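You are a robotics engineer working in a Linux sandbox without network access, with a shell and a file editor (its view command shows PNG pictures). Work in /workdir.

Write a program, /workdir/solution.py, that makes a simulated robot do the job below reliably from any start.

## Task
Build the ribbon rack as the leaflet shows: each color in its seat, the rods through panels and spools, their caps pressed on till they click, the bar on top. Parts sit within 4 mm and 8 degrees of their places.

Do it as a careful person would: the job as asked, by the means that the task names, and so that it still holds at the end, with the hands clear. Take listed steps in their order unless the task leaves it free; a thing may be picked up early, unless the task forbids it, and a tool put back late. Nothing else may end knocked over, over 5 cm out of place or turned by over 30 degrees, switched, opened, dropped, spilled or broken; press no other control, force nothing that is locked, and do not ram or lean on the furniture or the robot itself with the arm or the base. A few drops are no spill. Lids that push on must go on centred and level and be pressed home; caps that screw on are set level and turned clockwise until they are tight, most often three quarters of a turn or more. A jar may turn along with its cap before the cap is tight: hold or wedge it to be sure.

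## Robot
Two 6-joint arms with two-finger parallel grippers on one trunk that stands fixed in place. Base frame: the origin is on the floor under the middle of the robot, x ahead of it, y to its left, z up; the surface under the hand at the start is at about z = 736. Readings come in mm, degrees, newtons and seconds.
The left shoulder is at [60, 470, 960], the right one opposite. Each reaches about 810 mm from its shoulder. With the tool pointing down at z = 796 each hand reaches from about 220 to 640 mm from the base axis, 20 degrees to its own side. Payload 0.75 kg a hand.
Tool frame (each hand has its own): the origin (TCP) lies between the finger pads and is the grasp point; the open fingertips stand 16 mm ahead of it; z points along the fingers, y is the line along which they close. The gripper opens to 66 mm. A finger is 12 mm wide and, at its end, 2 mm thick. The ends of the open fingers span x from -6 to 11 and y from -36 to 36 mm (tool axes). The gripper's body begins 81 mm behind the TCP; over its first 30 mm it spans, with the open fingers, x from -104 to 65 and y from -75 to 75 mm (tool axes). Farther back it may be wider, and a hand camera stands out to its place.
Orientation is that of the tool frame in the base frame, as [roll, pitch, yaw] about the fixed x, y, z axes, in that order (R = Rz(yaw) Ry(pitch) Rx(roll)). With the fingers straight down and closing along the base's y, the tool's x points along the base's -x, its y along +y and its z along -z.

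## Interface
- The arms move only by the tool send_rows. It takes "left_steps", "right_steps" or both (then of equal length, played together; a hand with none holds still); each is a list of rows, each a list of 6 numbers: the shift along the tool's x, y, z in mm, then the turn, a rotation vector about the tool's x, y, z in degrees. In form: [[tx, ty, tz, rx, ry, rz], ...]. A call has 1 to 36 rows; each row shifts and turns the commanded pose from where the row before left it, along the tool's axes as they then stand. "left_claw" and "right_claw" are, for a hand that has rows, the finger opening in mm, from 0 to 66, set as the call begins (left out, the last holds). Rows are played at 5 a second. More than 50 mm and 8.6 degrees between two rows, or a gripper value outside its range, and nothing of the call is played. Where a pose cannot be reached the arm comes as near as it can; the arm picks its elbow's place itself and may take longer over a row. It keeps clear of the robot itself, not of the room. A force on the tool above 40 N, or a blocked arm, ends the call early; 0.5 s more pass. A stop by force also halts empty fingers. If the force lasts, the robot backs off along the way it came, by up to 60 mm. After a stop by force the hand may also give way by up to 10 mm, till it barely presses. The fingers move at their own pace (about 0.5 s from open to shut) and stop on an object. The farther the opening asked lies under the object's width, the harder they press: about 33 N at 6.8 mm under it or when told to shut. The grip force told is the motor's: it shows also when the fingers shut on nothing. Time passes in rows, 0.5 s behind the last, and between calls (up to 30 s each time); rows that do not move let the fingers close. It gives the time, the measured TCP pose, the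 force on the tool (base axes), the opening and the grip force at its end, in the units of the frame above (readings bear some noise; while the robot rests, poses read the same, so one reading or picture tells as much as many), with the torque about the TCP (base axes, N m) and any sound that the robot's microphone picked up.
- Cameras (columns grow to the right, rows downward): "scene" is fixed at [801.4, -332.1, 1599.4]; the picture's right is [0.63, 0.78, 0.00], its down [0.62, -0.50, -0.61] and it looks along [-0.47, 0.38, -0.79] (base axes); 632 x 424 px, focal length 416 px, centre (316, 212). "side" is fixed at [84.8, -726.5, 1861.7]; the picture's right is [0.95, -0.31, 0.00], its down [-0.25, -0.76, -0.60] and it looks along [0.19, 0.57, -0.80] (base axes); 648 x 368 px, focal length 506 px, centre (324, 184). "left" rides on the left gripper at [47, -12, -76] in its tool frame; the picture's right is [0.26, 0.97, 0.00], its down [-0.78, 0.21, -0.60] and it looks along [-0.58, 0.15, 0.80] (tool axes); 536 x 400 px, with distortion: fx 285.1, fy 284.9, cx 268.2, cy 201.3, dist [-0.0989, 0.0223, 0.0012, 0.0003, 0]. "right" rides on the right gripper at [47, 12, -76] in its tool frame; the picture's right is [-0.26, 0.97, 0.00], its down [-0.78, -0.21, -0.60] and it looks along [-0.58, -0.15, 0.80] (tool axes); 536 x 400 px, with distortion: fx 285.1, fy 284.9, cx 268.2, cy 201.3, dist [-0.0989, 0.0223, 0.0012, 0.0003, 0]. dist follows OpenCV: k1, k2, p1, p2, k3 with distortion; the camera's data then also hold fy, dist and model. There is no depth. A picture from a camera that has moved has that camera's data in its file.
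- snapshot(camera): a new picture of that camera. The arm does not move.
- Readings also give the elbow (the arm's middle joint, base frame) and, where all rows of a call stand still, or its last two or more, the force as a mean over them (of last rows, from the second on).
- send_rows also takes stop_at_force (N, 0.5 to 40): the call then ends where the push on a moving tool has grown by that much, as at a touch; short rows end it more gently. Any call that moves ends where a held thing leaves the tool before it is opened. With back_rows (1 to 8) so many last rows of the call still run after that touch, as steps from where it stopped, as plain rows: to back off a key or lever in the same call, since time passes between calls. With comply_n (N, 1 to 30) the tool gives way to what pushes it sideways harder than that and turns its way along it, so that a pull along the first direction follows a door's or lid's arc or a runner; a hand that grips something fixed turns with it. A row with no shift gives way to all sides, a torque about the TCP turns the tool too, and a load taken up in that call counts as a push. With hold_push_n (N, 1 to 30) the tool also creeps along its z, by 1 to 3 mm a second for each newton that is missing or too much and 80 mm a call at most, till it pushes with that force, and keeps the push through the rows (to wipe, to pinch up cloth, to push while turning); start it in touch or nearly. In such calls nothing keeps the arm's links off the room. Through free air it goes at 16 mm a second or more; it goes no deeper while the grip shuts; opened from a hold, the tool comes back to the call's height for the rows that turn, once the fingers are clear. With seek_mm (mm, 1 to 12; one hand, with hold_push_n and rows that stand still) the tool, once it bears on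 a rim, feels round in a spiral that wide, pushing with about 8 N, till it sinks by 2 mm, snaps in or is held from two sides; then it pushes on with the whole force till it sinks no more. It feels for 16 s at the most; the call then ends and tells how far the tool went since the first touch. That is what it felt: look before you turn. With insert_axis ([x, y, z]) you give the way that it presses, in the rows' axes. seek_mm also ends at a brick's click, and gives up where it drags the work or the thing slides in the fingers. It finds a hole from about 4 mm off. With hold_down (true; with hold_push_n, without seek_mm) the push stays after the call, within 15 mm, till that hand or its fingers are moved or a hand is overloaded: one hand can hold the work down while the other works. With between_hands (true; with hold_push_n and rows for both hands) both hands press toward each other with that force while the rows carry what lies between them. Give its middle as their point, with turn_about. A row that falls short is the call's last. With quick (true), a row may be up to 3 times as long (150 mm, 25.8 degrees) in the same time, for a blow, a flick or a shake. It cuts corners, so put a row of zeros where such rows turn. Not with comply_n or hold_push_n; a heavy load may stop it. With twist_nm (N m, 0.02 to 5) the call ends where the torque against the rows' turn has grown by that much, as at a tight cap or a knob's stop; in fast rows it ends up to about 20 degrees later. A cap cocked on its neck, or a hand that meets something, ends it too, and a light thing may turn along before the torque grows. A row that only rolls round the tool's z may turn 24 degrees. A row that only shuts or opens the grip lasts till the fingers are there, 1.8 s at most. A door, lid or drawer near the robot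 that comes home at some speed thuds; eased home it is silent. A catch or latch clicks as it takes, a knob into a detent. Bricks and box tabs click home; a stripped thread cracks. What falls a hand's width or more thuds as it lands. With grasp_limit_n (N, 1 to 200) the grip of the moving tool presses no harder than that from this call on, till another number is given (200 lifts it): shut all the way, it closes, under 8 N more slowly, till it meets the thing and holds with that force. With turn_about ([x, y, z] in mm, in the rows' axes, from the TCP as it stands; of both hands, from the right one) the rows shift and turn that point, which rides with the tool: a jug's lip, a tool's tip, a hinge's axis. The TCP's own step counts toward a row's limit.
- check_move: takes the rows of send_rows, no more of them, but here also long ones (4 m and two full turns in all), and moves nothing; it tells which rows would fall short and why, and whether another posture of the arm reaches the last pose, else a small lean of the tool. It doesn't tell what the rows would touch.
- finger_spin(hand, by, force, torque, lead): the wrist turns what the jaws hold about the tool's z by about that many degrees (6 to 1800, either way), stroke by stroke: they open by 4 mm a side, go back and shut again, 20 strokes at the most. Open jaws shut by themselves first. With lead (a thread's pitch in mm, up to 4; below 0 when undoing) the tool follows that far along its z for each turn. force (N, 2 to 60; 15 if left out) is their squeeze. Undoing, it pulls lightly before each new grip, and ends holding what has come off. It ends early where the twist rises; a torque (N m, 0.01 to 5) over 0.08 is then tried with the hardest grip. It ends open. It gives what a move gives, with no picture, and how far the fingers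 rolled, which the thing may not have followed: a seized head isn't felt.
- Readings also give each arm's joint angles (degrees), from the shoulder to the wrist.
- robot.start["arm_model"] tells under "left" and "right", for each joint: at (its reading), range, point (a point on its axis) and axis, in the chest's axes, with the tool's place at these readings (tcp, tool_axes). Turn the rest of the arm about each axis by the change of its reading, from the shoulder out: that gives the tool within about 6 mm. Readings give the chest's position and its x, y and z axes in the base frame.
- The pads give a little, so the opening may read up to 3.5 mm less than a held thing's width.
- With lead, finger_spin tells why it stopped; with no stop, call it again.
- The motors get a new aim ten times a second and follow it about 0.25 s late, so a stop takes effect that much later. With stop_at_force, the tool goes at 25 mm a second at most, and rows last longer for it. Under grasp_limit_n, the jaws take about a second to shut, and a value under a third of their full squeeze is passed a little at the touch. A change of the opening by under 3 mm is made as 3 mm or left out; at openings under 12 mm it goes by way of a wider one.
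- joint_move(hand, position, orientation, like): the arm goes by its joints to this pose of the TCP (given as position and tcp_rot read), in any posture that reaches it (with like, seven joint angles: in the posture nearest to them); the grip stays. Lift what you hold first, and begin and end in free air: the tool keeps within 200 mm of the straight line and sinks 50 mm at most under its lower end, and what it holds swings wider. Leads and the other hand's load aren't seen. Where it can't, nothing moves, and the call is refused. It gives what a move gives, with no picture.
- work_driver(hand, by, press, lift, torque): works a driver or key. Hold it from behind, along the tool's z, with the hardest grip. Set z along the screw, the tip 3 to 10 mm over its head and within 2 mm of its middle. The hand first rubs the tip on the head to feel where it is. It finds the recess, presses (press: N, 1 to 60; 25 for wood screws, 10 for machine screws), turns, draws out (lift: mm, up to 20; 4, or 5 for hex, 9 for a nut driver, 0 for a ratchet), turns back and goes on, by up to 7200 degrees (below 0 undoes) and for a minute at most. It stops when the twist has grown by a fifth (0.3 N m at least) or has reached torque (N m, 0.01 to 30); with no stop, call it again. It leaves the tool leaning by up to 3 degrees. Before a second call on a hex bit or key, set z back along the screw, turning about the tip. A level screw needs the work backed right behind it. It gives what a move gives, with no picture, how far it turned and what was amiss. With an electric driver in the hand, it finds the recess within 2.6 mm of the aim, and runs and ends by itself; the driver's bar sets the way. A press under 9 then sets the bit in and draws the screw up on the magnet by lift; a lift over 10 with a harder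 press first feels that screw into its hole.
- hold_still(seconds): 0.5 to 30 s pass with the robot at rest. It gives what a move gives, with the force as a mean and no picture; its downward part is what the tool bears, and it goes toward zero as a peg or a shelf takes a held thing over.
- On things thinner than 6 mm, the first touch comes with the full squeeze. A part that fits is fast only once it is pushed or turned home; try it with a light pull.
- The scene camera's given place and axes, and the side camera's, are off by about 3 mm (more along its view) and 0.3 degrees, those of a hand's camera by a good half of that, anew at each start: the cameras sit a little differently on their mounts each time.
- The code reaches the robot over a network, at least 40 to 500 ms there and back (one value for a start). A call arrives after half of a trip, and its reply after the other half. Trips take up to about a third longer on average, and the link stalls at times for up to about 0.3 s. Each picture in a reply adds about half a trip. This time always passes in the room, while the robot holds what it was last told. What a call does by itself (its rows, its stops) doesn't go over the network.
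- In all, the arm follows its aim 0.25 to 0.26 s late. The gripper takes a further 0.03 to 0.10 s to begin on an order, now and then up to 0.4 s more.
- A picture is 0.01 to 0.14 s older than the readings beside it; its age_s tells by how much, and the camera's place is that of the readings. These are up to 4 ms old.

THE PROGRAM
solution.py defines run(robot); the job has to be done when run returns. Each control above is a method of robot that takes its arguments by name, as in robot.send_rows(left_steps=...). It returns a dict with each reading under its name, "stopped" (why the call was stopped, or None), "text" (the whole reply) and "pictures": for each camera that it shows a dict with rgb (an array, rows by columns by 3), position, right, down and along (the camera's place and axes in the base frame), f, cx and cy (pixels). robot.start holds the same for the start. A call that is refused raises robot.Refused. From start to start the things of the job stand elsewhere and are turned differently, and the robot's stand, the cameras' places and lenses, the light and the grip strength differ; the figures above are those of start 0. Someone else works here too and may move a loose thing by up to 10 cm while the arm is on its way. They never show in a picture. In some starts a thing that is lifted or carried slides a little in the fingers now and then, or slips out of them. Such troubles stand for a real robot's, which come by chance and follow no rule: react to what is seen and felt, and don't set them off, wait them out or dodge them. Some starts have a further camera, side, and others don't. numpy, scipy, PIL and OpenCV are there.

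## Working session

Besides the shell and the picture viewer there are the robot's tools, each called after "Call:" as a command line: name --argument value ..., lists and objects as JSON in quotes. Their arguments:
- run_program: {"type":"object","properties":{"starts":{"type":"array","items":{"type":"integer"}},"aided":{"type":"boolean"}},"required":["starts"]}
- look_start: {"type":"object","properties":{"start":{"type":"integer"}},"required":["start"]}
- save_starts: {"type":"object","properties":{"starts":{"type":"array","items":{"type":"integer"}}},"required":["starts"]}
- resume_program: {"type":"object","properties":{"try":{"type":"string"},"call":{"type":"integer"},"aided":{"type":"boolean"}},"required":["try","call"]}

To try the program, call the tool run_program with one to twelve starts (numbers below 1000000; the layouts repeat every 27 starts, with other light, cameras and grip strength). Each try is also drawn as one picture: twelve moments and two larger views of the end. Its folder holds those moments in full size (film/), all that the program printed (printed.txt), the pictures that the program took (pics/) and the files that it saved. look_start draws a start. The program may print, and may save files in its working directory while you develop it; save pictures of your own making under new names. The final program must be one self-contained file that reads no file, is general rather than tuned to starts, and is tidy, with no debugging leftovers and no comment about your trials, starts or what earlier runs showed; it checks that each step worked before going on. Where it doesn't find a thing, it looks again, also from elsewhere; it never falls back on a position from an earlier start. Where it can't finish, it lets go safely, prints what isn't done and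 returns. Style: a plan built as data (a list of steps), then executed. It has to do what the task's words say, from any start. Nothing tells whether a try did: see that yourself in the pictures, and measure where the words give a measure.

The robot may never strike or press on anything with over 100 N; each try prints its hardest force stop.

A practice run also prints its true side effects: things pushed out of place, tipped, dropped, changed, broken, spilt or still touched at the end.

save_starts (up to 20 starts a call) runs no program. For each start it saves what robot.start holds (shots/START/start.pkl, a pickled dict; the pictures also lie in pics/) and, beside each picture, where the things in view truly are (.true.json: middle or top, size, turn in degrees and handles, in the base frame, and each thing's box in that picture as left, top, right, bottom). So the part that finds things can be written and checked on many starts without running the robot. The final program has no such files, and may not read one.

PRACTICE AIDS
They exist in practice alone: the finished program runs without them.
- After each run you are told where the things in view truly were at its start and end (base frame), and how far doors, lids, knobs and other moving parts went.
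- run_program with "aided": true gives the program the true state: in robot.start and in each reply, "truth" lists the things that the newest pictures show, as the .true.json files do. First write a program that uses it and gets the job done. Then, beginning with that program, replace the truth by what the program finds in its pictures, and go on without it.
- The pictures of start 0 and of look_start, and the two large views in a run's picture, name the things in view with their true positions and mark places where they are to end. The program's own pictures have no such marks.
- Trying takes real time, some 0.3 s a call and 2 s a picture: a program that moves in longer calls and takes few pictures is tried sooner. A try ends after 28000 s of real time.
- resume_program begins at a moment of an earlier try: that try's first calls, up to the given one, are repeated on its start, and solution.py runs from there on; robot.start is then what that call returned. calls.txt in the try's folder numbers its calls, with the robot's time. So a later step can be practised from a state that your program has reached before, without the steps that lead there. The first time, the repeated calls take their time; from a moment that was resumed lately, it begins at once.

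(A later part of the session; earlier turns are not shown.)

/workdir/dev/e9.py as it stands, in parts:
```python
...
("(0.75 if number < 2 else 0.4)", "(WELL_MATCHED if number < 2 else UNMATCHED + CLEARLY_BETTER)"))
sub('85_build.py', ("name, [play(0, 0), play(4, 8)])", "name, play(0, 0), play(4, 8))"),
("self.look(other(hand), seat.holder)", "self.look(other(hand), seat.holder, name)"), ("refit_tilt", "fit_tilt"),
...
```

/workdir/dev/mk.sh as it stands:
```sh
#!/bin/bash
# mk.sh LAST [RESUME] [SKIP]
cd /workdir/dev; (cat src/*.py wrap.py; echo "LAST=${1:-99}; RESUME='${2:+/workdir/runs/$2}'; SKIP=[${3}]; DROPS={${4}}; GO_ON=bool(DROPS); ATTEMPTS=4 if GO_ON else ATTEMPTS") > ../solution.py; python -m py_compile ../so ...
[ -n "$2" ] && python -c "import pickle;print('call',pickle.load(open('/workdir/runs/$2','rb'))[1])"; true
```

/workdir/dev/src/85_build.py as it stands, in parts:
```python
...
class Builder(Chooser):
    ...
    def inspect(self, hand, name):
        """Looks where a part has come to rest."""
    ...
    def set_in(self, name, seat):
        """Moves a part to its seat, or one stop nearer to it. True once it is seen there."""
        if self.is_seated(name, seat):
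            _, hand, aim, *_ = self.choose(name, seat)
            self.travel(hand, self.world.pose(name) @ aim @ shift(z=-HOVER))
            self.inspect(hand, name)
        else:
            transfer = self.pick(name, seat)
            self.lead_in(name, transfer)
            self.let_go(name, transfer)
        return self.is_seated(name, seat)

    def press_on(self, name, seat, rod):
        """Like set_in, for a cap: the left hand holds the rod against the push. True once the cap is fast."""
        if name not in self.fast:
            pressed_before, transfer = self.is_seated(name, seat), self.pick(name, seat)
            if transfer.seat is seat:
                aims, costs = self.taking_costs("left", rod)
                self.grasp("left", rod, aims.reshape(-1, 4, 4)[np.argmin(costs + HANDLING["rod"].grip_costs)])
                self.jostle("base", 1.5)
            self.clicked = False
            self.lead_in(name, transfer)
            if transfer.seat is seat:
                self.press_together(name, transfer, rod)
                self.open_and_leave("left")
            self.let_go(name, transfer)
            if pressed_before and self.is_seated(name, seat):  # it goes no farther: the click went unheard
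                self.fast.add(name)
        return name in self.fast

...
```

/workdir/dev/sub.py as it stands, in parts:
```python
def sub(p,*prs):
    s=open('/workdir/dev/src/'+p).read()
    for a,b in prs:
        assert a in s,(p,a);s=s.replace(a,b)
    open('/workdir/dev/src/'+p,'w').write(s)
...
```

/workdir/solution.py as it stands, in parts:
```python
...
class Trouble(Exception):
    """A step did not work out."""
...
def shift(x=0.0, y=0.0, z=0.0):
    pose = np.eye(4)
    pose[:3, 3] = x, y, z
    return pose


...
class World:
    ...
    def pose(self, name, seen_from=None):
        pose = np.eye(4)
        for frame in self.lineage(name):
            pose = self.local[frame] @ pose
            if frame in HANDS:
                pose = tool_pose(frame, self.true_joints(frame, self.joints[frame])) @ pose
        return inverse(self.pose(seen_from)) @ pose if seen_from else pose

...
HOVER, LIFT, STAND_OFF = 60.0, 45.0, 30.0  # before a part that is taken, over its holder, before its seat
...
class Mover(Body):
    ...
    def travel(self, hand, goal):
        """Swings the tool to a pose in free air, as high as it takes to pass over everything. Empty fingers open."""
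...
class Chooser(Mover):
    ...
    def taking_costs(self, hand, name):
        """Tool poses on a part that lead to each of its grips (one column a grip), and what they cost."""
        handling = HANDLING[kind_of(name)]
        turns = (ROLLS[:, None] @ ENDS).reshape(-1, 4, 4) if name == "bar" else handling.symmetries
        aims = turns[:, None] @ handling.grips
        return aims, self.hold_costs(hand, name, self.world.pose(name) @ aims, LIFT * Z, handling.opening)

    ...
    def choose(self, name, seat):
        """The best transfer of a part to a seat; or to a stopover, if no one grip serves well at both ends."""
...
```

```bash
cd /workdir/dev && cat src/82_choose.py; cat sub.py lk.py zm.py lib.py
```

```text
# ---------------------------------------------------------------------------------------------------
# Choosing hands and grips

# A part's pose in a holder, the direction from which it goes in there, over what length it is guided, at which
# distances from home its way in is checked, which hands may bring it, and a cost for resting there loosely.
Seat = collections.namedtuple("Seat", "pose way entry stages holder hands risk", defaults=[(-0.5,), "base", HANDS, 0])
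# The tool's pose on the part before the fingers shut (aim) and after (grip), and the part's pose in the holder.
Transfer = collections.namedtuple("Transfer", "cost hand aim grip seat goal")
MOST_LEAN, STOPOVER_COST, LET_GO = 72 * DEG, 2.5, 10.0
AWKWARD, HANDY_SPOT = 12.0, (410, 110)
BETWEEN_ROWS = [Seat(shift(x, 0, PLATE_TOP + TENON_LENGTH) @ turn(Z, 90 * DEG), Z, 45, (12, -1), risk=1.5)
                for x in (-25, 0, 25)]


class Chooser(Mover):
    """Finds out which hand can bring a part to its seat, and with which grip."""

    setbacks = 0  # in the step at hand; after one, other grips get a chance

    def way_of(self, seat):
        return self.world.pose(seat.holder)[:3, :3] @ seat.way

    def hold_costs(self, hand, name, tools, way_out, opening):
        """For each tool pose on a part: the cost of being there, and of leaving with the part or without it."""
        lean = np.arccos(np.clip(-tools[..., 2, 2], -1, 1))
        costs, upright = np.full(lean.shape, np.inf), lean < MOST_LEAN
        if upright.any():
            tools = tools[upright]
            passed = np.array([tools, tools @ shift(z=-25), tools @ shift(z=-HOVER), shift(*way_out) @ tools])
            strains = strain(hand, passed)
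            effort = (lean[upright] / (60 * DEG)) ** 2 + strains[0] + 0.4 * strains.max(0)
            shut = HANDLING[kind_of(name)].width - 3
            for poses, gap in zip([tools, *passed], (shut, opening, opening, WIDE_OPEN, shut)):
                fair = np.flatnonzero(np.isfinite(effort))
                room = self.room(hand, poses[fair], hand_balls(gap), (name, other(hand)))
                effort[fair] += np.where(room > 0.5, (np.maximum(0, 4.5 - room) / 3) ** 2, np.inf)
            costs[upright] = effort
        return costs

    def taking_costs(self, hand, name):
        """Tool poses on a part that lead to each of its grips (one column a grip), and what they cost."""
        handling = HANDLING[kind_of(name)]
        turns = (ROLLS[:, None] @ ENDS).reshape(-1, 4, 4) if name == "bar" else handling.symmetries
        aims = turns[:, None] @ handling.grips
        return aims, self.hold_costs(hand, name, self.world.pose(name) @ aims, LIFT * Z, handling.opening)

    def putting_costs(self, hand, name, seat, grips, opening=None):
        """The cost of putting a part into a seat, for each of its symmetries and each of those grips."""
        handling = HANDLING[kind_of(name)]
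        tools = self.world.pose(seat.holder) @ seat.pose @ handling.symmetries[:, None] @ grips
        way_out = self.way_of(seat) * (seat.entry + STAND_OFF)
        return (self.hold_costs(hand, name, tools, way_out, opening or handling.width + LET_GO)
                + (0 if hand in seat.hands else np.inf))

    def is_free(self, name, place, margin):
        """Whether a thing would stay so far from all others in that place, its holder apart."""
        world, balls = self.world, part_balls(SHAPES[name], place.pose)
        others = [(SHAPES[thing], world.pose(thing)) for thing in world.things() if thing not in (name, place.holder)]
        return clearance(world.pose(place.holder)[None], balls, others, 0)[0] > margin

    def table_places(self, name, spots, headings, risk=0):
        """Places on the bare table where a thing fits."""
        for spot, angle in itertools.product(np.reshape(spots, (-1, 2)), headings):
            pose = shift(*spot) @ turn(Z, angle * DEG) @ RESTING[kind_of(name)][0]
            place = Seat(pose, Z, 20, (-1,), "table", risk=risk)
            if np.sum(self.bareness[spots_under(name, pose)] < 0) < 4 and self.is_free(name, place, 6):
                yield place

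    def stopovers(self, name):
        """Free places where a part can wait to be taken anew."""
        kind = kind_of(name)
        places = [seat for part, seat in SEATS.items() if kind_of(part) == kind and part != name and seat.way[2]]
        places += [Seat(pose, Z, TENON_LENGTH, holder=holder) for holder, parts in PACKING.items()
                   for part, pose in parts.items() if kind_of(part) == kind]
        if kind == "panel":
            places += BETWEEN_ROWS
        if kind in ("cap", "bar", "base"):
            places += self.table_places(name, grid((300, -120), (520, 150), 52), (-135, -90, -45), risk=3)
        return [place for place in places if self.world.lineage(place.holder) and self.is_free(name, place, 1)]

    def choose(self, name, seat):
        """The best transfer of a part to a seat; or to a stopover, if no one grip serves well at both ends."""
        handling, holder = HANDLING[kind_of(name)], self.world.parent[name]
        if holder in HANDS:
            grips, grip_costs = self.world.pose(holder, name)[None], 0
            here = {holder: (grips[None], np.zeros((1, 1)))}
        else:
            whims = np.random.default_rng(self.setbacks).uniform(0, min(self.setbacks, 3) / 2, len(handling.grips))
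            grips, grip_costs = handling.grips, handling.grip_costs + whims
            here = {hand: self.taking_costs(hand, name) for hand in HANDS}

        def transfer(hand, place, onward=0):
            (aims, taking), putting = here[hand], self.putting_costs(hand, name, place, grips)
            costs = taking.min(0) + putting.min(0) + grip_costs + onward
            best = costs.argmin()
            return Transfer(costs[best], hand, aims[taking[:, best].argmin(), best], grips[best], place,
                            place.pose @ handling.symmetries[putting[:, best].argmin()])

        def by_grip(place, opening=None):
            return np.array([self.putting_costs(hand, name, place, handling.grips, opening).min(0) for hand in HANDS])

        choices, finish = [transfer(hand, seat) for hand in here], by_grip(seat)
        if min(choice.cost for choice in choices) > np.min(finish + handling.grip_costs) + STOPOVER_COST:
            places = self.stopovers(name)
            there = np.reshape([by_grip(place, handling.opening) for place in places], (-1, *finish.shape))
            tolls = STOPOVER_COST + np.array([place.risk for place in places])
            for _ in range(3):
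                onward = np.min(there + handling.grip_costs + finish, (1, 2)) + tolls
                finish = np.minimum(finish, np.min(there + onward[:, None, None], 0, initial=np.inf))
            choices += [transfer(hand, place, cost) for place, cost in zip(places, onward) if np.isfinite(cost)
                        for hand in here if np.isfinite(here[hand][1].min())]
        return min(choices, key=lambda choice: choice.cost)

    def imagined(self):
        """A copy to try things out on."""
        trial = copy.copy(self)
        trial.world = self.world.copy()
        return trial

    def awkwardness(self, pose):
        """How hard it would be to put in the rods and the caps with the base in that pose on the table."""
        trial, cost = self.imagined(), 0
        trial.world.put("base", "table", pose, SEATED)
        for name, seat in SEATS.items():
            trial.world.put(name, "base", seat.pose, SEATED)
            if len(seat.hands) == 1 and np.isfinite(cost):
                handling = HANDLING[kind_of(name)]
                cost += np.min(trial.putting_costs(*seat.hands, name, seat, handling.grips) + handling.grip_costs)
        return cost

    def handy_place(self):
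        """The free place for the base that is the easiest to bring it to and to work at, after its cost."""
        spots = sorted(grid((340, -150), (530, 290), 8).reshape(-1, 2),
                       key=lambda spot: np.linalg.norm((spot - HANDY_SPOT) / (2, 3)))
        places = [(self.awkwardness(place.pose) + self.choose("base", place).cost, place)
                  for place in itertools.islice(self.table_places("base", spots, (-98, -110, -86)), 70)]
        return min(places, key=lambda place: place[0], default=(np.inf, None))


def sub(p,*prs):
    s=open('/workdir/dev/src/'+p).read()
    for a,b in prs:
        assert a in s,(p,a);s=s.replace(a,b)
    open('/workdir/dev/src/'+p,'w').write(s)
def between(p,a,b,new):
    s=open('/workdir/dev/src/'+p).read();i=s.index(a);j=s.index(b,i) if b else len(s)
    open('/workdir/dev/src/'+p,'w').write(s[:i]+new+s[j:])
"""lk.py run n1 n2 ... : overlay after refit (suffix p = prior)"""
from lib import *
import zlib,os
def rundir(r): return sorted(glob.glob(f'/workdir/runs/{r}*'))[0]
def load(r,n):
    c,d,wv,tr=pickle.loads(zlib.decompress(open(rundir(r)+'/looks/%04d.pkl'%n,'rb').read()))
    d['rgb']=cv2.imdecode(d['rgb'],1);w=World();vars(w).update(wv)
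    if 'printer' not in w.slot: w.slot['printer']=np.arange(6)+len(w.covariance);w.covariance=np.pad(w.covariance,(0,6))
    return c,Sight(c,Picture(d)),w,tr
def numbers(r): return sorted(int(f[:4]) for f in os.listdir(rundir(r)+'/looks'))
def relook(c,S,w,focus='base'):
    b=Builder.__new__(Builder);b.world=w;b.snapshot=lambda c:S;b.look(c,focus);return b
if __name__=='__main__':
    r=sys.argv[1];N=numbers(r);ims=[];A=sys.argv[2:];sc=2 if len(A)==1 else 1.5 if len(A)<=2 else 1 if len(A)<=6 else .8
    for a in A:
        n=min(N,key=lambda k:abs(k-int(a.rstrip('pr'))));c,S,w,tr=load(r,n)
        if a[-1] not in 'pr': relook(c,S,w)
        im=draw(S,w,s=sc,names=[c if c in HANDS else 'left'] if a[-1]=='r' else None);cv2.putText(im,str(n),(5,20),0,.6,(255,255,0),2);ims.append(im)
    montage(ims,'a',min(len(A),3 if len(A)<=6 else 4))
"""zm.py run thing n1 n2... : zoomed crop round a thing; top row raw, bottom row overlay of prior (p) or refit"""
from lk import *
r,name=sys.argv[1],sys.argv[2].replace('_',' ');A=sys.argv[3:];top=[];bot=[];N=numbers(r)
for a in A:
    n=min(N,key=lambda k:abs(k-int(a.rstrip('p'))));c,S,w,tr=load(r,n)
    if a[-1]!='p':
        try: relook(c,S,w)
        except Trouble as e: print(e)
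    lo,hi=S._window(w,[name]);m=(lo+hi)/2;h=max(hi-lo)*float(os.environ.get("ZM",.5))+12;k=380/(2*h)
    if 'PT' in os.environ: m=S.picture.project(apply(w.pose(name,S.frame),[eval(os.environ['PT'])]))[0];h=float(os.environ.get('H',25));k=190/h
    M=np.array([[k,0,190-k*m[0]],[0,k,190-k*m[1]]]);im=cv2.warpAffine((255*(S.picture.rgb/255.)**.65).astype(np.uint8),M,(380,380),flags=cv2.INTER_CUBIC)
    cv2.putText(im,'%d %s'%(n,c),(5,20),0,.6,(255,255,0),2);top.append(im.copy())
    o,_,_=S._outline(w,w.things())
    for p,b in zip(o.pixels@M[:,:2].T+M[:,2],o.bold): cv2.circle(im,tuple(int(x) for x in p.round()),1,(255,0,255) if b else (255,255,0),-1)
    bot.append(im)
montage(top+bot,'a',len(A))
import glob,sys,time,re
for f in sorted(glob.glob('/workdir/dev/src/*.py')): exec(compile(open(f).read(),f,'exec'))
from util import *
np.set_printoptions(precision=2,suppress=True,linewidth=200)
def T_of(p,rpy):
    T=shift(*p);T[:3,:3]=Rotation.from_euler('xyz',rpy,degrees=True).as_matrix();return T
def kit_poses(T):
    g=lambda n:[t for t in T if n in t['name']]
    c=lambda t:np.array(t['centre'],float)
    b=g('base')[0];zt=b['centre'][2]-16
    mk=lambda xy,a:shift(xy[0],xy[1],0)@turn(Z,a)
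    ang=lambda v:np.arctan2(v[1],v[0])
    out=dict(base=mk(c(b),b['yaw']*DEG))
    if g('bar'): out['bar']=mk(c(g('bar')[0]),g('bar')[0]['yaw']*DEG)
    for n,cs in (('first tray','teal yellow black red purple'),('second tray','green brown orange pink blue')):
        I=[i for i,k in enumerate(cs.split()) if g(k+' ribbon')]
        if len(I)>=2:
            C=np.array([c(g(cs.split()[i]+' ribbon')[0]) for i in I]);f=np.polyfit(np.array(I)-2,C,1);out[n]=mk(f[1],ang(f[0]))
    if len(g('panel'))==2:
        ps=g('panel');a=ps[0]['yaw']*DEG;out['stand']=mk((c(ps[0])+c(ps[1]))/2,a)@shift(-25)
    if len(g('rod'))==2:
        rs=g('rod');out['cradle']=mk((c(rs[0])+c(rs[1]))/2,(rs[0]['yaw']+90)*DEG)@shift(-77)
    return zt,out
def start_world(st):
    w=World();S={}
    for h in HANDS:
        T=T_of(st[h+'_position'],st[h+'_tcp_rot']);w.read_arm(h,joints_for(h,T),st[h+'_gripper_width'])
    for c,d in st['pictures'].items():
        p=Picture(d);S[c]=Sight(c,p)
        if c in HANDS: w.put(c+' camera',c,inverse(w.pose(c))@p.told_pose,play((1.7,1.7,2.5),.2))
        else: w.put(c+' camera',None,p.told_pose,play((3,3,6),.35))
    return w,S
def true_world(s,w,sd=1):
    zt,K=kit_poses(truth(s));w.put('table',None,shift(z=zt),play((0,0,.4*sd),0))
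    for n,T in K.items():
        w.put(n,'table',T,play((.6*sd,.6*sd,0),(0,0,.5*sd)))
        for p,L in PACKING[n].items(): w.put(p,n,L,play(.3,.3))
    return w
def draw(S,w,names=None,s=1.5,g=.7,flip=None):
    names=names or w.things()+[h for h in HANDS if S.frame.startswith(h)]
    o,mem,wt=S._outline(w,names)
    im=cv2.resize((255*(np.clip(S.picture.rgb,0,255)/255)**g).astype(np.uint8),None,fx=s,fy=s,interpolation=cv2.INTER_CUBIC)
    if len(mem):
        off,wo=o.search(4);m=(wo*np.exp(-.5*(off/.7)**2)).sum(1)
        for i,u in enumerate(o.pixels): cv2.circle(im,(int((u[0]+.5)*s),int((u[1]+.5)*s)),1 if s>1.7 else 0,(0,255,0) if m[i]>.2 else (255,0,255),-1)
    return im[::-1,::-1].copy() if S.frame[0] in 'lr' else im
def note(*a): print(*a)
```

```bash
cd /workdir/dev && export PYTHONPATH=. && python - <<'E'
from sub import *
sub('85_build.py',
('''            _, hand, aim, *_ = self.choose(name, seat)
            self.travel(hand, self.world.pose(name) @ aim @ shift(z=-HOVER))
            self.inspect(hand, name)
''','''            cost, hand, aim, *_ = self.choose(name, seat)
            if np.isfinite(cost):
                self.travel(hand, self.world.pose(name) @ aim @ shift(z=-HOVER))
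                self.inspect(hand, name)
'''),
('''                aims, costs = self.taking_costs("left", rod)
''','''                aims, costs = self.taking_costs("left", rod)
                if np.isinf(costs.min()):
                    raise Trouble(f"the {rod} is out of reach")
'''))
E
./mk.sh 99; tail -2 ../solution.py; grep -l -i "moved\|someone" /workdir/runs/*/calls.txt | head; ls /workdir/runs | tail -20; ls /workdir/runs/025_start9; df -h /workdir | tail -1
```

```text
    note('END real %.0f' % (time.time() - _T0))
LAST=99; RESUME=''; SKIP=[]; DROPS={}; GO_ON=bool(DROPS); ATTEMPTS=4 if GO_ON else ATTEMPTS
023_start21
023_start24
023_start8
024_start16
024_start28
024_start3
025_start10
025_start12
025_start13
025_start16
025_start19
025_start24
025_start3
025_start9
026_start14
026_start15
026_start17
026_start18
026_start20
026_start25
calls.txt
ck00.pkl
ck01.pkl
ck02.pkl
ck03.pkl
ck04.pkl
ck05.pkl
ck06.pkl
ck07.pkl
ck08.pkl
ck09.pkl
ck10.pkl
ck11.pkl
film
film.png
log.txt
looks
pics
printed.txt
solution.py
/dev/vda        252G  7.8G   74G  10% /
```

Call:
run_program --starts '[14,15,17,18,20,25,26,2,21,4,22,23]' --aided true

```text
start 14: the program ran to its end; ended at 938 s after 477 calls; force stops 0; side effects: none; picture: runs/027_start14/film.png
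truly, at the start (base frame, mm): oak rack base middle [452.0, 121.0, 749.0], turned -86.0 degrees; red ribbon spool middle [320.0, 297.0, 762.0], turned -175.0 degrees; orange ribbon spool middle [306.0, -17.0, 762.0], turned -163.0 degrees; yellow ribbon spool middle [312.0, 400.0, 762.0], turned -175.0 degrees; green ribbon spool middle [276.0, 83.0, 762.0], turned -163.0 degrees; blue ribbon spool middle [335.0, -116.0, 762.0], turned -163.0 degrees; purple ribbon spool middle [325.0, 245.0, 762.0], turned -175.0 degrees; pink ribbon spool middle [320.0, -67.0, 762.0], turned -163.0 degrees; teal ribbon spool middle [308.0, 452.0, 762.0], turned -175.0 degrees; brown ribbon spool middle [291.0, 33.0, 762.0], turned -163.0 degrees; black ribbon spool middle [316.0, 349.0, 762.0], turned -175.0 degrees; white end panel middle [515.0, -84.0, 786.0], turned -57.0 degrees; white end panel middle [542.0, -126.0, 786.0], turned -57.0 degrees; wooden rod middle [441.0, 350.0, 753.0], turned -151.0 degrees; wooden rod middle [486.0, 375.0, 753.0], turned -151.0 degrees; oak tie bar middle [576.0, 145.0, 742.0], turned -77.0 degrees
truly, at the end (base frame, mm): oak rack base middle [452.0, 121.0, 749.0], turned -86.0 degrees; red ribbon spool middle [413.0, 170.0, 775.0], turned -176.0 degrees; orange ribbon spool middle [415.0, 144.0, 775.0], turned 4.0 degrees; yellow ribbon spool middle [417.0, 119.0, 775.0], turned 4.0 degrees; green ribbon spool middle [417.0, 92.0, 774.0], turned -175.0 degrees; blue ribbon spool middle [420.0, 66.0, 775.0], turned 5.0 degrees; purple ribbon spool middle [483.0, 176.0, 774.0], turned -176.0 degrees; pink ribbon spool middle [486.0, 150.0, 775.0], turned -176.0 degrees; teal ribbon spool middle [488.0, 123.0, 775.0], turned 5.0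 degrees; brown ribbon spool middle [490.0, 97.0, 775.0], turned -176.0 degrees; black ribbon spool middle [491.0, 72.0, 774.0], turned 4.0 degrees; white end panel middle [446.0, 196.0, 786.0], turned -86.0 degrees; white end panel middle [457.0, 45.0, 786.0], turned -86.0 degrees; wooden rod middle [415.0, 122.0, 774.0], turned -176.0 degrees; wooden rod middle [487.0, 127.0, 774.0], turned -176.0 degrees; oak tie bar middle [451.0, 120.0, 822.0], turned -86.0 degrees

start 15: the program ran to its end; ended at 884 s after 524 calls; force stops 0; side effects: none; picture: runs/027_start15/film.png
truly, at the start (base frame, mm): oak rack base middle [470.0, 35.0, 748.0], turned -90.0 degrees; red ribbon spool middle [272.0, 145.0, 761.0], turned -169.0 degrees; orange ribbon spool middle [339.0, -134.0, 761.0], turned -173.0 degrees; yellow ribbon spool middle [253.0, 247.0, 761.0], turned -169.0 degrees; green ribbon spool middle [327.0, -30.0, 761.0], turned -173.0 degrees; blue ribbon spool middle [351.0, -237.0, 761.0], turned -173.0 degrees; purple ribbon spool middle [282.0, 93.0, 761.0], turned -169.0 degrees; pink ribbon spool middle [345.0, -185.0, 761.0], turned -173.0 degrees; teal ribbon spool middle [243.0, 298.0, 761.0], turned -169.0 degrees; brown ribbon spool middle [333.0, -82.0, 761.0], turned -173.0 degrees; black ribbon spool middle [262.0, 196.0, 761.0], turned -169.0 degrees; white end panel middle [535.0, -152.0, 784.0], turned -84.0 degrees; white end panel middle [540.0, -201.0, 784.0], turned -84.0 degrees; wooden rod middle [437.0, 283.0, 752.0], turned -163.0 degrees; wooden rod middle [487.0, 298.0, 752.0], turned -163.0 degrees; oak tie bar middle [364.0, 308.0, 741.0], turned 102.0 degrees
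truly, at the end (base frame, mm): oak rack base middle [471.0, 34.0, 748.0], turned -90.0 degrees; red ribbon spool middle [435.0, 86.0, 774.0], turned 0.0 degrees; orange ribbon spool middle [436.0, 60.0, 773.0], turned 0.0 degrees; yellow ribbon spool middle [435.0, 34.0, 773.0], turned 1.0 degrees; green ribbon spool middle [436.0, 8.0, 773.0], turned 0.0 degrees; blue ribbon spool middle [436.0, -18.0, 773.0], turned 0.0 degrees; purple ribbon spool middle [508.0, 86.0, 773.0], turned 0.0 degrees; pink ribbon spool middle [507.0, 61.0, 773.0], turned 0.0 degrees; teal ribbon spool middle [506.0, 34.0, 773.0], turned 180.0 degrees; brown ribbon spool middle [508.0, 8.0, 773.0], turned 0.0 degrees; black ribbon spool middle [506.0, -18.0, 773.0], turned 0.0 degrees; white end panel middle [472.0, 110.0, 784.0], turned -90.0 degrees; white end panel middle [472.0, -41.0, 784.0], turned -90.0 degrees; oak tie bar middle [472.0, 34.0, 821.0], turned 90.0 degrees; teal rod cap middle [436.0, -57.0, 772.0], turned 177.0 degrees; teal rod cap middle [508.0, -58.0, 772.0], turned 180.0 degrees

start 17: the program ran to its end; ended at 973 s after 509 calls; force stops 0; side effects: none; picture: runs/027_start17/film.png
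truly, at the start (base frame, mm): oak rack base middle [454.0, 90.0, 749.0], turned -81.0 degrees; red ribbon spool middle [306.0, 261.0, 762.0], turned -175.0 degrees; orange ribbon spool middle [325.0, -123.0, 762.0], turned -173.0 degrees; yellow ribbon spool middle [298.0, 365.0, 762.0], turned -175.0 degrees; green ribbon spool middle [313.0, -20.0, 762.0], turned -173.0 degrees; blue ribbon spool middle [337.0, -226.0, 762.0], turned -173.0 degrees; purple ribbon spool middle [310.0, 209.0, 762.0], turned -175.0 degrees; pink ribbon spool middle [331.0, -175.0, 762.0], turned -173.0 degrees; teal ribbon spool middle [294.0, 417.0, 762.0], turned -175.0 degrees; brown ribbon spool middle [319.0, -71.0, 762.0], turned -173.0 degrees; black ribbon spool middle [302.0, 313.0, 762.0], turned -175.0 degrees; white end panel middle [533.0, -70.0, 786.0], turned -80.0 degrees; white end panel middle [542.0, -119.0, 786.0], turned -80.0 degrees; wooden rod middle [486.0, 341.0, 753.0], turned -158.0 degrees; wooden rod middle [534.0, 361.0, 753.0], turned -158.0 degrees; oak tie bar middle [575.0, 135.0, 742.0], turned 88.0 degrees
truly, at the end (base frame, mm): oak rack base middle [455.0, 89.0, 749.0], turned -80.0 degrees; red ribbon spool middle [410.0, 135.0, 774.0], turned -170.0 degrees; orange ribbon spool middle [414.0, 109.0, 775.0], turned -170.0 degrees; yellow ribbon spool middle [420.0, 83.0, 775.0], turned 10.0 degrees; green ribbon spool middle [424.0, 57.0, 775.0], turned 10.0 degrees; blue ribbon spool middle [428.0, 32.0, 775.0], turned 10.0 degrees; purple ribbon spool middle [481.0, 148.0, 775.0], turned 10.0 degrees; pink ribbon spool middle [485.0, 121.0, 774.0], turned 10.0 degrees; teal ribbon spool middle [489.0, 96.0, 775.0], turned 10.0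 degrees; brown ribbon spool middle [495.0, 70.0, 774.0], turned -170.0 degrees; black ribbon spool middle [498.0, 44.0, 775.0], turned -170.0 degrees; white end panel middle [442.0, 164.0, 786.0], turned -80.0 degrees; white end panel middle [467.0, 15.0, 786.0], turned -80.0 degrees; wooden rod middle [418.0, 87.0, 774.0], turned -171.0 degrees; wooden rod middle [490.0, 99.0, 774.0], turned -171.0 degrees; oak tie bar middle [454.0, 88.0, 822.0], turned 100.0 degrees

start 18: the program ran to its end; ended at 896 s after 471 calls; force stops 0; side effects: none; picture: runs/027_start18/film.png
truly, at the start (base frame, mm): oak rack base middle [458.0, 93.0, 752.0], turned -81.0 degrees; red ribbon spool middle [293.0, 147.0, 765.0], turned 179.0 degrees; orange ribbon spool middle [331.0, -66.0, 765.0], turned -176.0 degrees; yellow ribbon spool middle [294.0, 251.0, 765.0], turned 179.0 degrees; green ribbon spool middle [324.0, 38.0, 765.0], turned -176.0 degrees; blue ribbon spool middle [339.0, -169.0, 765.0], turned -176.0 degrees; purple ribbon spool middle [292.0, 95.0, 765.0], turned 179.0 degrees; pink ribbon spool middle [335.0, -117.0, 765.0], turned -176.0 degrees; teal ribbon spool middle [295.0, 303.0, 765.0], turned 179.0 degrees; brown ribbon spool middle [328.0, -14.0, 765.0], turned -176.0 degrees; black ribbon spool middle [294.0, 199.0, 765.0], turned 179.0 degrees; white end panel middle [465.0, -116.0, 789.0], turned -96.0 degrees; white end panel middle [460.0, -166.0, 789.0], turned -96.0 degrees; wooden rod middle [480.0, 355.0, 756.0], turned -173.0 degrees; wooden rod middle [531.0, 362.0, 756.0], turned -173.0 degrees; oak tie bar middle [580.0, -33.0, 745.0], turned -89.0 degrees
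truly, at the end (base frame, mm): oak rack base middle [458.0, 93.0, 752.0], turned -81.0 degrees; red ribbon spool middle [414.0, 139.0, 778.0], turned -171.0 degrees; orange ribbon spool middle [419.0, 114.0, 778.0], turned 9.0 degrees; yellow ribbon spool middle [422.0, 88.0, 778.0], turned -171.0 degrees; green ribbon spool middle [427.0, 62.0, 778.0], turned -171.0 degrees; blue ribbon spool middle [430.0, 36.0, 778.0], turned 9.0 degrees; purple ribbon spool middle [486.0, 151.0, 778.0], turned 9.0 degrees; pink ribbon spool middle [489.0, 124.0, 778.0], turned -171.0 degrees; teal ribbon spool middle [494.0, 99.0, 778.0], turned 9.0 degrees; brown ribbon spool middle [498.0, 73.0, 778.0], turned 9.0 degrees; black ribbon spool middle [502.0, 47.0, 778.0], turned 9.0 degrees; white end panel middle [446.0, 167.0, 789.0], turned -81.0 degrees; white end panel middle [470.0, 18.0, 789.0], turned -81.0 degrees; wooden rod middle [423.0, 91.0, 777.0], turned -171.0 degrees; wooden rod middle [494.0, 103.0, 777.0], turned -171.0 degrees; oak tie bar middle [458.0, 93.0, 825.0], turned -81.0 degrees

start 20: the program ran to its end; ended at 905 s after 470 calls; force stops 0; side effects: none; picture: runs/027_start20/film.png
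truly, at the start (base frame, mm): oak rack base middle [424.0, 30.0, 763.0], turned -88.0 degrees; red ribbon spool middle [280.0, 168.0, 776.0], turned -177.0 degrees; orange ribbon spool middle [312.0, -249.0, 776.0], turned -173.0 degrees; yellow ribbon spool middle [274.0, 272.0, 776.0], turned -177.0 degrees; green ribbon spool middle [299.0, -146.0, 776.0], turned -173.0 degrees; blue ribbon spool middle [325.0, -353.0, 776.0], turned -173.0 degrees; purple ribbon spool middle [283.0, 116.0, 776.0], turned -177.0 degrees; pink ribbon spool middle [318.0, -301.0, 776.0], turned -173.0 degrees; teal ribbon spool middle [271.0, 324.0, 776.0], turned -177.0 degrees; brown ribbon spool middle [305.0, -198.0, 776.0], turned -173.0 degrees; black ribbon spool middle [277.0, 220.0, 776.0], turned -177.0 degrees; white end panel middle [483.0, -126.0, 799.0], turned -83.0 degrees; white end panel middle [489.0, -175.0, 799.0], turned -83.0 degrees; wooden rod middle [496.0, 266.0, 767.0], turned -179.0 degrees; wooden rod middle [548.0, 267.0, 767.0], turned -179.0 degrees; oak tie bar middle [606.0, -26.0, 756.0], turned -84.0 degrees
truly, at the end (base frame, mm): oak rack base middle [424.0, 30.0, 763.0], turned -88.0 degrees; red ribbon spool middle [387.0, 81.0, 788.0], turned -178.0 degrees; orange ribbon spool middle [388.0, 56.0, 788.0], turned 2.0 degrees; yellow ribbon spool middle [388.0, 29.0, 788.0], turned 1.0 degrees; green ribbon spool middle [389.0, 2.0, 788.0], turned 2.0 degrees; blue ribbon spool middle [390.0, -23.0, 788.0], turned 2.0 degrees; purple ribbon spool middle [459.0, 84.0, 788.0], turned 2.0 degrees; pink ribbon spool middle [459.0, 58.0, 788.0], turned 2.0 degrees; teal ribbon spool middle [460.0, 31.0, 788.0], turned -178.0 degrees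; brown ribbon spool middle [460.0, 6.0, 788.0], turned 2.0 degrees; black ribbon spool middle [461.0, -21.0, 788.0], turned 2.0 degrees; white end panel middle [421.0, 105.0, 799.0], turned -88.0 degrees; white end panel middle [427.0, -45.0, 799.0], turned -88.0 degrees; wooden rod middle [388.0, 33.0, 787.0], turned -178.0 degrees; wooden rod middle [460.0, 35.0, 787.0], turned -178.0 degrees; oak tie bar middle [424.0, 31.0, 836.0], turned -88.0 degrees

start 25: the program ran to its end; ended at 863 s after 477 calls; force stops 0; side effects: none; picture: runs/027_start25/film.png
truly, at the start (base frame, mm): oak rack base middle [440.0, 20.0, 756.0], turned -99.0 degrees; red ribbon spool middle [358.0, 224.0, 769.0], turned -175.0 degrees; orange ribbon spool middle [322.0, -252.0, 769.0], turned 179.0 degrees; yellow ribbon spool middle [350.0, 328.0, 769.0], turned -175.0 degrees; green ribbon spool middle [323.0, -148.0, 769.0], turned 179.0 degrees; blue ribbon spool middle [321.0, -356.0, 769.0], turned 179.0 degrees; purple ribbon spool middle [363.0, 172.0, 769.0], turned -175.0 degrees; pink ribbon spool middle [321.0, -304.0, 769.0], turned 179.0 degrees; teal ribbon spool middle [346.0, 380.0, 769.0], turned -175.0 degrees; brown ribbon spool middle [323.0, -200.0, 769.0], turned 179.0 degrees; black ribbon spool middle [354.0, 276.0, 769.0], turned -175.0 degrees; white end panel middle [455.0, -152.0, 793.0], turned -80.0 degrees; white end panel middle [464.0, -202.0, 793.0], turned -80.0 degrees; wooden rod middle [492.0, 299.0, 760.0], turned -166.0 degrees; wooden rod middle [543.0, 312.0, 760.0], turned -166.0 degrees; oak tie bar middle [612.0, -73.0, 749.0], turned 102.0 degrees
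truly, at the end (base frame, mm): oak rack base middle [441.0, 21.0, 756.0], turned -99.0 degrees; red ribbon spool middle [414.0, 79.0, 782.0], turned -9.0 degrees; orange ribbon spool middle [409.0, 53.0, 782.0], turned -9.0 degrees; yellow ribbon spool middle [406.0, 27.0, 782.0], turned -9.0 degrees; green ribbon spool middle [402.0, 0.0, 782.0], turned -9.0 degrees; blue ribbon spool middle [398.0, -25.0, 782.0], turned -9.0 degrees; purple ribbon spool middle [485.0, 67.0, 782.0], turned 171.0 degrees; pink ribbon spool middle [480.0, 42.0, 781.0], turned -9.0 degrees; teal ribbon spool middle [476.0, 16.0, 782.0], turned -9.0 degrees; brown ribbon spool middle [472.0, -10.0, 782.0], turned -9.0 degrees; black ribbon spool middle [469.0, -36.0, 782.0], turned -9.0 degrees; white end panel middle [453.0, 95.0, 793.0], turned -99.0 degrees; white end panel middle [430.0, -54.0, 793.0], turned -99.0 degrees; wooden rod middle [407.0, 30.0, 781.0], turned 171.0 degrees; wooden rod middle [478.0, 19.0, 781.0], turned 171.0 degrees; oak tie bar middle [442.0, 21.0, 829.0], turned 81.0 degrees

start 26: the program ran to its end; ended at 936 s after 500 calls; force stops 0; side effects: none; picture: runs/027_start26/film.png
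truly, at the start (base frame, mm): oak rack base middle [485.0, -38.0, 757.0], turned -80.0 degrees; red ribbon spool middle [281.0, 136.0, 770.0], turned 177.0 degrees; orange ribbon spool middle [308.0, -124.0, 770.0], turned 174.0 degrees; yellow ribbon spool middle [286.0, 240.0, 770.0], turned 177.0 degrees; green ribbon spool middle [318.0, -21.0, 770.0], turned 174.0 degrees; blue ribbon spool middle [297.0, -228.0, 770.0], turned 174.0 degrees; purple ribbon spool middle [279.0, 84.0, 770.0], turned 177.0 degrees; pink ribbon spool middle [302.0, -176.0, 770.0], turned 174.0 degrees; teal ribbon spool middle [288.0, 292.0, 770.0], turned 177.0 degrees; brown ribbon spool middle [313.0, -72.0, 770.0], turned 174.0 degrees; black ribbon spool middle [284.0, 188.0, 770.0], turned 177.0 degrees; white end panel middle [498.0, -202.0, 793.0], turned -75.0 degrees; white end panel middle [511.0, -250.0, 793.0], turned -75.0 degrees; wooden rod middle [477.0, 235.0, 761.0], turned -155.0 degrees; wooden rod middle [524.0, 257.0, 761.0], turned -155.0 degrees; oak tie bar middle [588.0, -18.0, 750.0], turned -88.0 degrees
truly, at the end (base frame, mm): oak rack base middle [485.0, -38.0, 757.0], turned -80.0 degrees; red ribbon spool middle [442.0, 7.0, 782.0], turned 10.0 degrees; orange ribbon spool middle [445.0, -18.0, 783.0], turned 9.0 degrees; yellow ribbon spool middle [449.0, -44.0, 783.0], turned 9.0 degrees; green ribbon spool middle [455.0, -69.0, 782.0], turned 10.0 degrees; blue ribbon spool middle [459.0, -95.0, 782.0], turned 10.0 degrees; purple ribbon spool middle [513.0, 19.0, 783.0], turned 10.0 degrees; pink ribbon spool middle [516.0, -7.0, 782.0], turned 10.0 degrees; teal ribbon spool middle [521.0, -32.0, 783.0], turned 10.0 degrees; brown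 ribbon spool middle [524.0, -58.0, 783.0], turned 10.0 degrees; black ribbon spool middle [529.0, -83.0, 783.0], turned 10.0 degrees; white end panel middle [473.0, 36.0, 793.0], turned -80.0 degrees; white end panel middle [498.0, -113.0, 793.0], turned -81.0 degrees; wooden rod middle [450.0, -40.0, 782.0], turned -170.0 degrees; wooden rod middle [521.0, -29.0, 782.0], turned -171.0 degrees; oak tie bar middle [485.0, -38.0, 830.0], turned -80.0 degrees
Trouble with the first panel: something holds the right hand up

start 2: the program ran to its end; ended at 840 s after 478 calls; force stops 0; side effects: none; picture: runs/027_start2/film.png
truly, at the start (base frame, mm): oak rack base middle [515.0, -17.0, 764.0], turned -85.0 degrees; red ribbon spool middle [350.0, 103.0, 777.0], turned -170.0 degrees; orange ribbon spool middle [386.0, -244.0, 777.0], turned 172.0 degrees; yellow ribbon spool middle [332.0, 206.0, 777.0], turned -170.0 degrees; green ribbon spool middle [400.0, -141.0, 777.0], turned 172.0 degrees; blue ribbon spool middle [372.0, -347.0, 777.0], turned 172.0 degrees; purple ribbon spool middle [359.0, 52.0, 777.0], turned -170.0 degrees; pink ribbon spool middle [379.0, -296.0, 777.0], turned 172.0 degrees; teal ribbon spool middle [323.0, 257.0, 777.0], turned -170.0 degrees; brown ribbon spool middle [393.0, -193.0, 777.0], turned 172.0 degrees; black ribbon spool middle [341.0, 155.0, 777.0], turned -170.0 degrees; white end panel middle [534.0, -181.0, 801.0], turned -92.0 degrees; white end panel middle [532.0, -231.0, 801.0], turned -92.0 degrees; wooden rod middle [502.0, 255.0, 768.0], turned -170.0 degrees; wooden rod middle [554.0, 264.0, 768.0], turned -170.0 degrees; oak tie bar middle [640.0, -64.0, 757.0], turned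 -102.0 degrees
truly, at the end (base frame, mm): oak rack base middle [515.0, -17.0, 764.0], turned -86.0 degrees; red ribbon spool middle [476.0, 33.0, 790.0], turned -176.0 degrees; orange ribbon spool middle [477.0, 7.0, 790.0], turned 4.0 degrees; yellow ribbon spool middle [479.0, -20.0, 790.0], turned 4.0 degrees; green ribbon spool middle [481.0, -46.0, 790.0], turned 4.0 degrees; blue ribbon spool middle [483.0, -72.0, 790.0], turned 4.0 degrees; purple ribbon spool middle [546.0, 37.0, 790.0], turned 4.0 degrees; pink ribbon spool middle [548.0, 12.0, 790.0], turned 4.0 degrees; teal ribbon spool middle [552.0, -15.0, 790.0], turned 4.0 degrees; brown ribbon spool middle [553.0, -40.0, 790.0], turned 5.0 degrees; black ribbon spool middle [556.0, -66.0, 790.0], turned 4.0 degrees; white end panel middle [510.0, 58.0, 801.0], turned -86.0 degrees; white end panel middle [521.0, -93.0, 801.0], turned -86.0 degrees; wooden rod middle [480.0, -16.0, 789.0], turned -176.0 degrees; wooden rod middle [551.0, -11.0, 789.0], turned 4.0 degrees; oak tie bar middle [515.0, -17.0, 837.0], turned -86.0 degrees

start 21: the program ran to its end; ended at 742 s after 405 calls; force stops 0; side effects: rack end0 is still touched; picture: runs/027_start21/film.png
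truly, at the start (base frame, mm): oak rack base middle [509.0, 64.0, 759.0], turned -81.0 degrees; red ribbon spool middle [293.0, 72.0, 772.0], turned -171.0 degrees; orange ribbon spool middle [413.0, -178.0, 772.0], turned -173.0 degrees; yellow ribbon spool middle [277.0, 175.0, 772.0], turned -171.0 degrees; green ribbon spool middle [400.0, -74.0, 772.0], turned -173.0 degrees; blue ribbon spool middle [426.0, -281.0, 772.0], turned -173.0 degrees; purple ribbon spool middle [301.0, 21.0, 772.0], turned -171.0 degrees; pink ribbon spool middle [420.0, -229.0, 772.0], turned -173.0 degrees; teal ribbon spool middle [269.0, 226.0, 772.0], turned -171.0 degrees; brown ribbon spool middle [406.0, -126.0, 772.0], turned -173.0 degrees; black ribbon spool middle [285.0, 123.0, 772.0], turned -171.0 degrees; white end panel middle [538.0, -107.0, 795.0], turned -60.0 degrees; white end panel middle [564.0, -151.0, 795.0], turned -60.0 degrees; wooden rod middle [501.0, 366.0, 763.0], turned -175.0 degrees; wooden rod middle [553.0, 371.0, 763.0], turned -175.0 degrees; oak tie bar middle [386.0, 274.0, 752.0], turned -117.0 degrees
truly, at the end (base frame, mm): oak rack base middle [509.0, 63.0, 759.0], turned -81.0 degrees; red ribbon spool middle [466.0, 110.0, 784.0], turned 9.0 degrees; orange ribbon spool middle [470.0, 83.0, 784.0], turned 9.0 degrees; yellow ribbon spool middle [473.0, 58.0, 785.0], turned 8.0 degrees; green ribbon spool middle [478.0, 31.0, 785.0], turned -171.0 degrees; blue ribbon spool middle [481.0, 6.0, 784.0], turned 9.0 degrees; purple ribbon spool middle [537.0, 121.0, 784.0], turned 9.0 degrees; pink ribbon spool middle [541.0, 94.0, 784.0], turned 9.0 degrees; teal ribbon spool middle [545.0, 69.0, 785.0], turned 9.0 degrees; brown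 ribbon spool middle [548.0, 43.0, 785.0], turned 9.0 degrees; black ribbon spool middle [552.0, 18.0, 784.0], turned 9.0 degrees; white end panel middle [304.0, -449.0, 1024.0], turned -91.0 degrees; white end panel middle [564.0, -150.0, 795.0], turned -60.0 degrees; wooden rod middle [501.0, 366.0, 763.0], turned -175.0 degrees; wooden rod middle [553.0, 371.0, 763.0], turned -175.0 degrees; oak tie bar middle [386.0, 274.0, 752.0], turned -117.0 degrees
Trouble with the first panel: the first panel has slid in the fingers
Trouble with the first panel: the first panel has slid in the fingers
Trouble with the first panel: something is in the right hand's way
Trouble with the first panel: something holds the right hand up
Trouble with the first panel: something is in the right hand's way
Trouble with the first panel: the first panel has slid in the fingers
Trouble with the first panel: the first panel has slid in the fingers
Trouble with the first panel: something holds the right hand up
step 11 <run_path>.Trouble: the first panel is not in its place after 8 attempts

start 4: the program ran to its end; ended at 912 s after 476 calls; force stops 0; side effects: none; picture: runs/027_start4/film.png
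truly, at the start (base frame, mm): oak rack base middle [459.0, 25.0, 753.0], turned 117.0 degrees; red ribbon spool middle [289.0, 170.0, 766.0], turned -175.0 degrees; orange ribbon spool middle [339.0, -245.0, 766.0], turned -168.0 degrees; yellow ribbon spool middle [280.0, 273.0, 766.0], turned -175.0 degrees; green ribbon spool middle [318.0, -143.0, 766.0], turned -168.0 degrees; blue ribbon spool middle [361.0, -346.0, 766.0], turned -168.0 degrees; purple ribbon spool middle [293.0, 118.0, 766.0], turned -175.0 degrees; pink ribbon spool middle [350.0, -295.0, 766.0], turned -168.0 degrees; teal ribbon spool middle [276.0, 325.0, 766.0], turned -175.0 degrees; brown ribbon spool middle [328.0, -194.0, 766.0], turned -168.0 degrees; black ribbon spool middle [285.0, 222.0, 766.0], turned -175.0 degrees; white end panel middle [543.0, -212.0, 789.0], turned -112.0 degrees; white end panel middle [524.0, -258.0, 789.0], turned -112.0 degrees; wooden rod middle [426.0, 287.0, 757.0], turned -171.0 degrees; wooden rod middle [477.0, 295.0, 757.0], turned -171.0 degrees; oak tie bar middle [593.0, 72.0, 746.0], turned -80.0 degrees
truly, at the end (base frame, mm): oak rack base middle [460.0, 23.0, 753.0], turned 117.0 degrees; red ribbon spool middle [403.0, 53.0, 778.0], turned -153.0 degrees; orange ribbon spool middle [415.0, 30.0, 778.0], turned 27.0 degrees; yellow ribbon spool middle [428.0, 6.0, 778.0], turned 27.0 degrees; green ribbon spool middle [441.0, -16.0, 778.0], turned 27.0 degrees; blue ribbon spool middle [452.0, -40.0, 778.0], turned 27.0 degrees; purple ribbon spool middle [468.0, 86.0, 778.0], turned -153.0 degrees; pink ribbon spool middle [480.0, 63.0, 778.0], turned -153.0 degrees; teal ribbon spool middle [492.0, 40.0, 778.0], turned 27.0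 degrees; brown ribbon spool middle [504.0, 17.0, 778.0], turned 27.0 degrees; black ribbon spool middle [515.0, -7.0, 778.0], turned 27.0 degrees; white end panel middle [426.0, 90.0, 789.0], turned -62.0 degrees; white end panel middle [495.0, -44.0, 789.0], turned -63.0 degrees; wooden rod middle [427.0, 11.0, 777.0], turned -153.0 degrees; wooden rod middle [490.0, 43.0, 777.0], turned -153.0 degrees; oak tie bar middle [460.0, 23.0, 826.0], turned -63.0 degrees

start 22: the program ran to its end; ended at 357 s after 228 calls; force stops 0; side effects: rack pink is still touched; picture: runs/027_start22/film.png
truly, at the start (base frame, mm): oak rack base middle [438.0, 82.0, 763.0], turned -82.0 degrees; red ribbon spool middle [281.0, 126.0, 776.0], turned 177.0 degrees; orange ribbon spool middle [328.0, -194.0, 776.0], turned -172.0 degrees; yellow ribbon spool middle [286.0, 229.0, 776.0], turned 177.0 degrees; green ribbon spool middle [313.0, -91.0, 776.0], turned -172.0 degrees; blue ribbon spool middle [342.0, -297.0, 776.0], turned -172.0 degrees; purple ribbon spool middle [278.0, 74.0, 776.0], turned 177.0 degrees; pink ribbon spool middle [335.0, -245.0, 776.0], turned -172.0 degrees; teal ribbon spool middle [288.0, 281.0, 776.0], turned 177.0 degrees; brown ribbon spool middle [320.0, -142.0, 776.0], turned -172.0 degrees; black ribbon spool middle [283.0, 178.0, 776.0], turned 177.0 degrees; white end panel middle [449.0, -105.0, 800.0], turned -67.0 degrees; white end panel middle [469.0, -151.0, 800.0], turned -67.0 degrees; wooden rod middle [406.0, 360.0, 767.0], turned 152.0 degrees; wooden rod middle [452.0, 336.0, 767.0], turned 152.0 degrees; oak tie bar middle [613.0, 110.0, 756.0], turned 89.0 degrees
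truly, at the end (base frame, mm): oak rack base middle [438.0, 82.0, 763.0], turned -82.0 degrees; red ribbon spool middle [284.0, 133.0, 777.0], turned 178.0 degrees; orange ribbon spool middle [328.0, -194.0, 777.0], turned -172.0 degrees; yellow ribbon spool middle [288.0, 237.0, 777.0], turned 178.0 degrees; green ribbon spool middle [313.0, -91.0, 777.0], turned -172.0 degrees; blue ribbon spool middle [343.0, -296.0, 777.0], turned -172.0 degrees; purple ribbon spool middle [468.0, 139.0, 788.0], turned 8.0 degrees; pink ribbon spool middle [294.0, -437.0, 1056.0], turned -178.0 degrees; teal ribbon spool middle [290.0, 289.0, 777.0], turned 178.0 degrees; brown ribbon spool middle [320.0, -142.0, 777.0], turned -172.0 degrees; black ribbon spool middle [286.0, 185.0, 777.0], turned 178.0 degrees; white end panel middle [449.0, -105.0, 800.0], turned -67.0 degrees; white end panel middle [469.0, -151.0, 800.0], turned -67.0 degrees; wooden rod middle [406.0, 360.0, 767.0], turned 152.0 degrees; wooden rod middle [452.0, 336.0, 767.0], turned 152.0 degrees; oak tie bar middle [613.0, 110.0, 756.0], turned 89.0 degrees
Trouble with the pink spool: the pink spool does not go in
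Trouble with the pink spool: the pink spool does not go in
Trouble with the pink spool: the pink spool does not go in
solution.py:1634: RuntimeWarning: invalid value encountered in arccos
  note("choice", transfer.cost, transfer.hand, transfer.seat.holder, transfer.seat.pose[:3, 3], "lean", np.arccos(-transfer.grip[2, 2]) / DEG)
Trouble with the pink spool: the pink spool has slid in the fingers
Trouble with the pink spool: something is in the right hand's way
Trouble with the pink spool: something is in the right hand's way
Trouble with the pink spool: something is in the right hand's way
Trouble with the pink spool: something is in the right hand's way
step 2 <run_path>.Trouble: the pink spool is not in its place after 8 attempts

start 23: the program ran to its end; ended at 883 s after 489 calls; force stops 0; side effects: none; picture: runs/027_start23/film.png
truly, at the start (base frame, mm): oak rack base middle [427.0, -42.0, 755.0], turned 94.0 degrees; red ribbon spool middle [363.0, 159.0, 768.0], turned -164.0 degrees; orange ribbon spool middle [304.0, -292.0, 768.0], turned -178.0 degrees; yellow ribbon spool middle [334.0, 259.0, 768.0], turned -164.0 degrees; green ribbon spool middle [300.0, -188.0, 768.0], turned -178.0 degrees; blue ribbon spool middle [308.0, -396.0, 768.0], turned -178.0 degrees; purple ribbon spool middle [378.0, 109.0, 768.0], turned -164.0 degrees; pink ribbon spool middle [306.0, -344.0, 768.0], turned -178.0 degrees; teal ribbon spool middle [320.0, 309.0, 768.0], turned -164.0 degrees; brown ribbon spool middle [302.0, -240.0, 768.0], turned -178.0 degrees; black ribbon spool middle [349.0, 209.0, 768.0], turned -164.0 degrees; white end panel middle [426.0, -231.0, 791.0], turned -77.0 degrees; white end panel middle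 [437.0, -280.0, 791.0], turned -77.0 degrees; wooden rod middle [481.0, 252.0, 759.0], turned 177.0 degrees; wooden rod middle [533.0, 250.0, 759.0], turned 177.0 degrees; oak tie bar middle [591.0, -12.0, 748.0], turned 97.0 degrees
truly, at the end (base frame, mm): oak rack base middle [427.0, -43.0, 755.0], turned 94.0 degrees; red ribbon spool middle [389.0, 7.0, 780.0], turned 4.0 degrees; orange ribbon spool middle [391.0, -19.0, 780.0], turned -176.0 degrees; yellow ribbon spool middle [392.0, -46.0, 780.0], turned 4.0 degrees; green ribbon spool middle [393.0, -72.0, 781.0], turned 4.0 degrees; blue ribbon spool middle [396.0, -97.0, 780.0], turned 4.0 degrees; purple ribbon spool middle [460.0, 12.0, 780.0], turned 4.0 degrees; pink ribbon spool middle [462.0, -14.0, 780.0], turned 4.0 degrees; teal ribbon spool middle [463.0, -40.0, 780.0], turned 4.0 degrees; brown ribbon spool middle [465.0, -66.0, 780.0], turned -176.0 degrees; black ribbon spool middle [468.0, -93.0, 780.0], turned -176.0 degrees; white end panel middle [433.0, -118.0, 791.0], turned -86.0 degrees; white end panel middle [423.0, 32.0, 791.0], turned 94.0 degrees; wooden rod middle [392.0, -42.0, 780.0], turned -177.0 degrees; wooden rod middle [464.0, -37.0, 780.0], turned -176.0 degrees; oak tie bar middle [428.0, -43.0, 828.0], turned 94.0 degrees
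```

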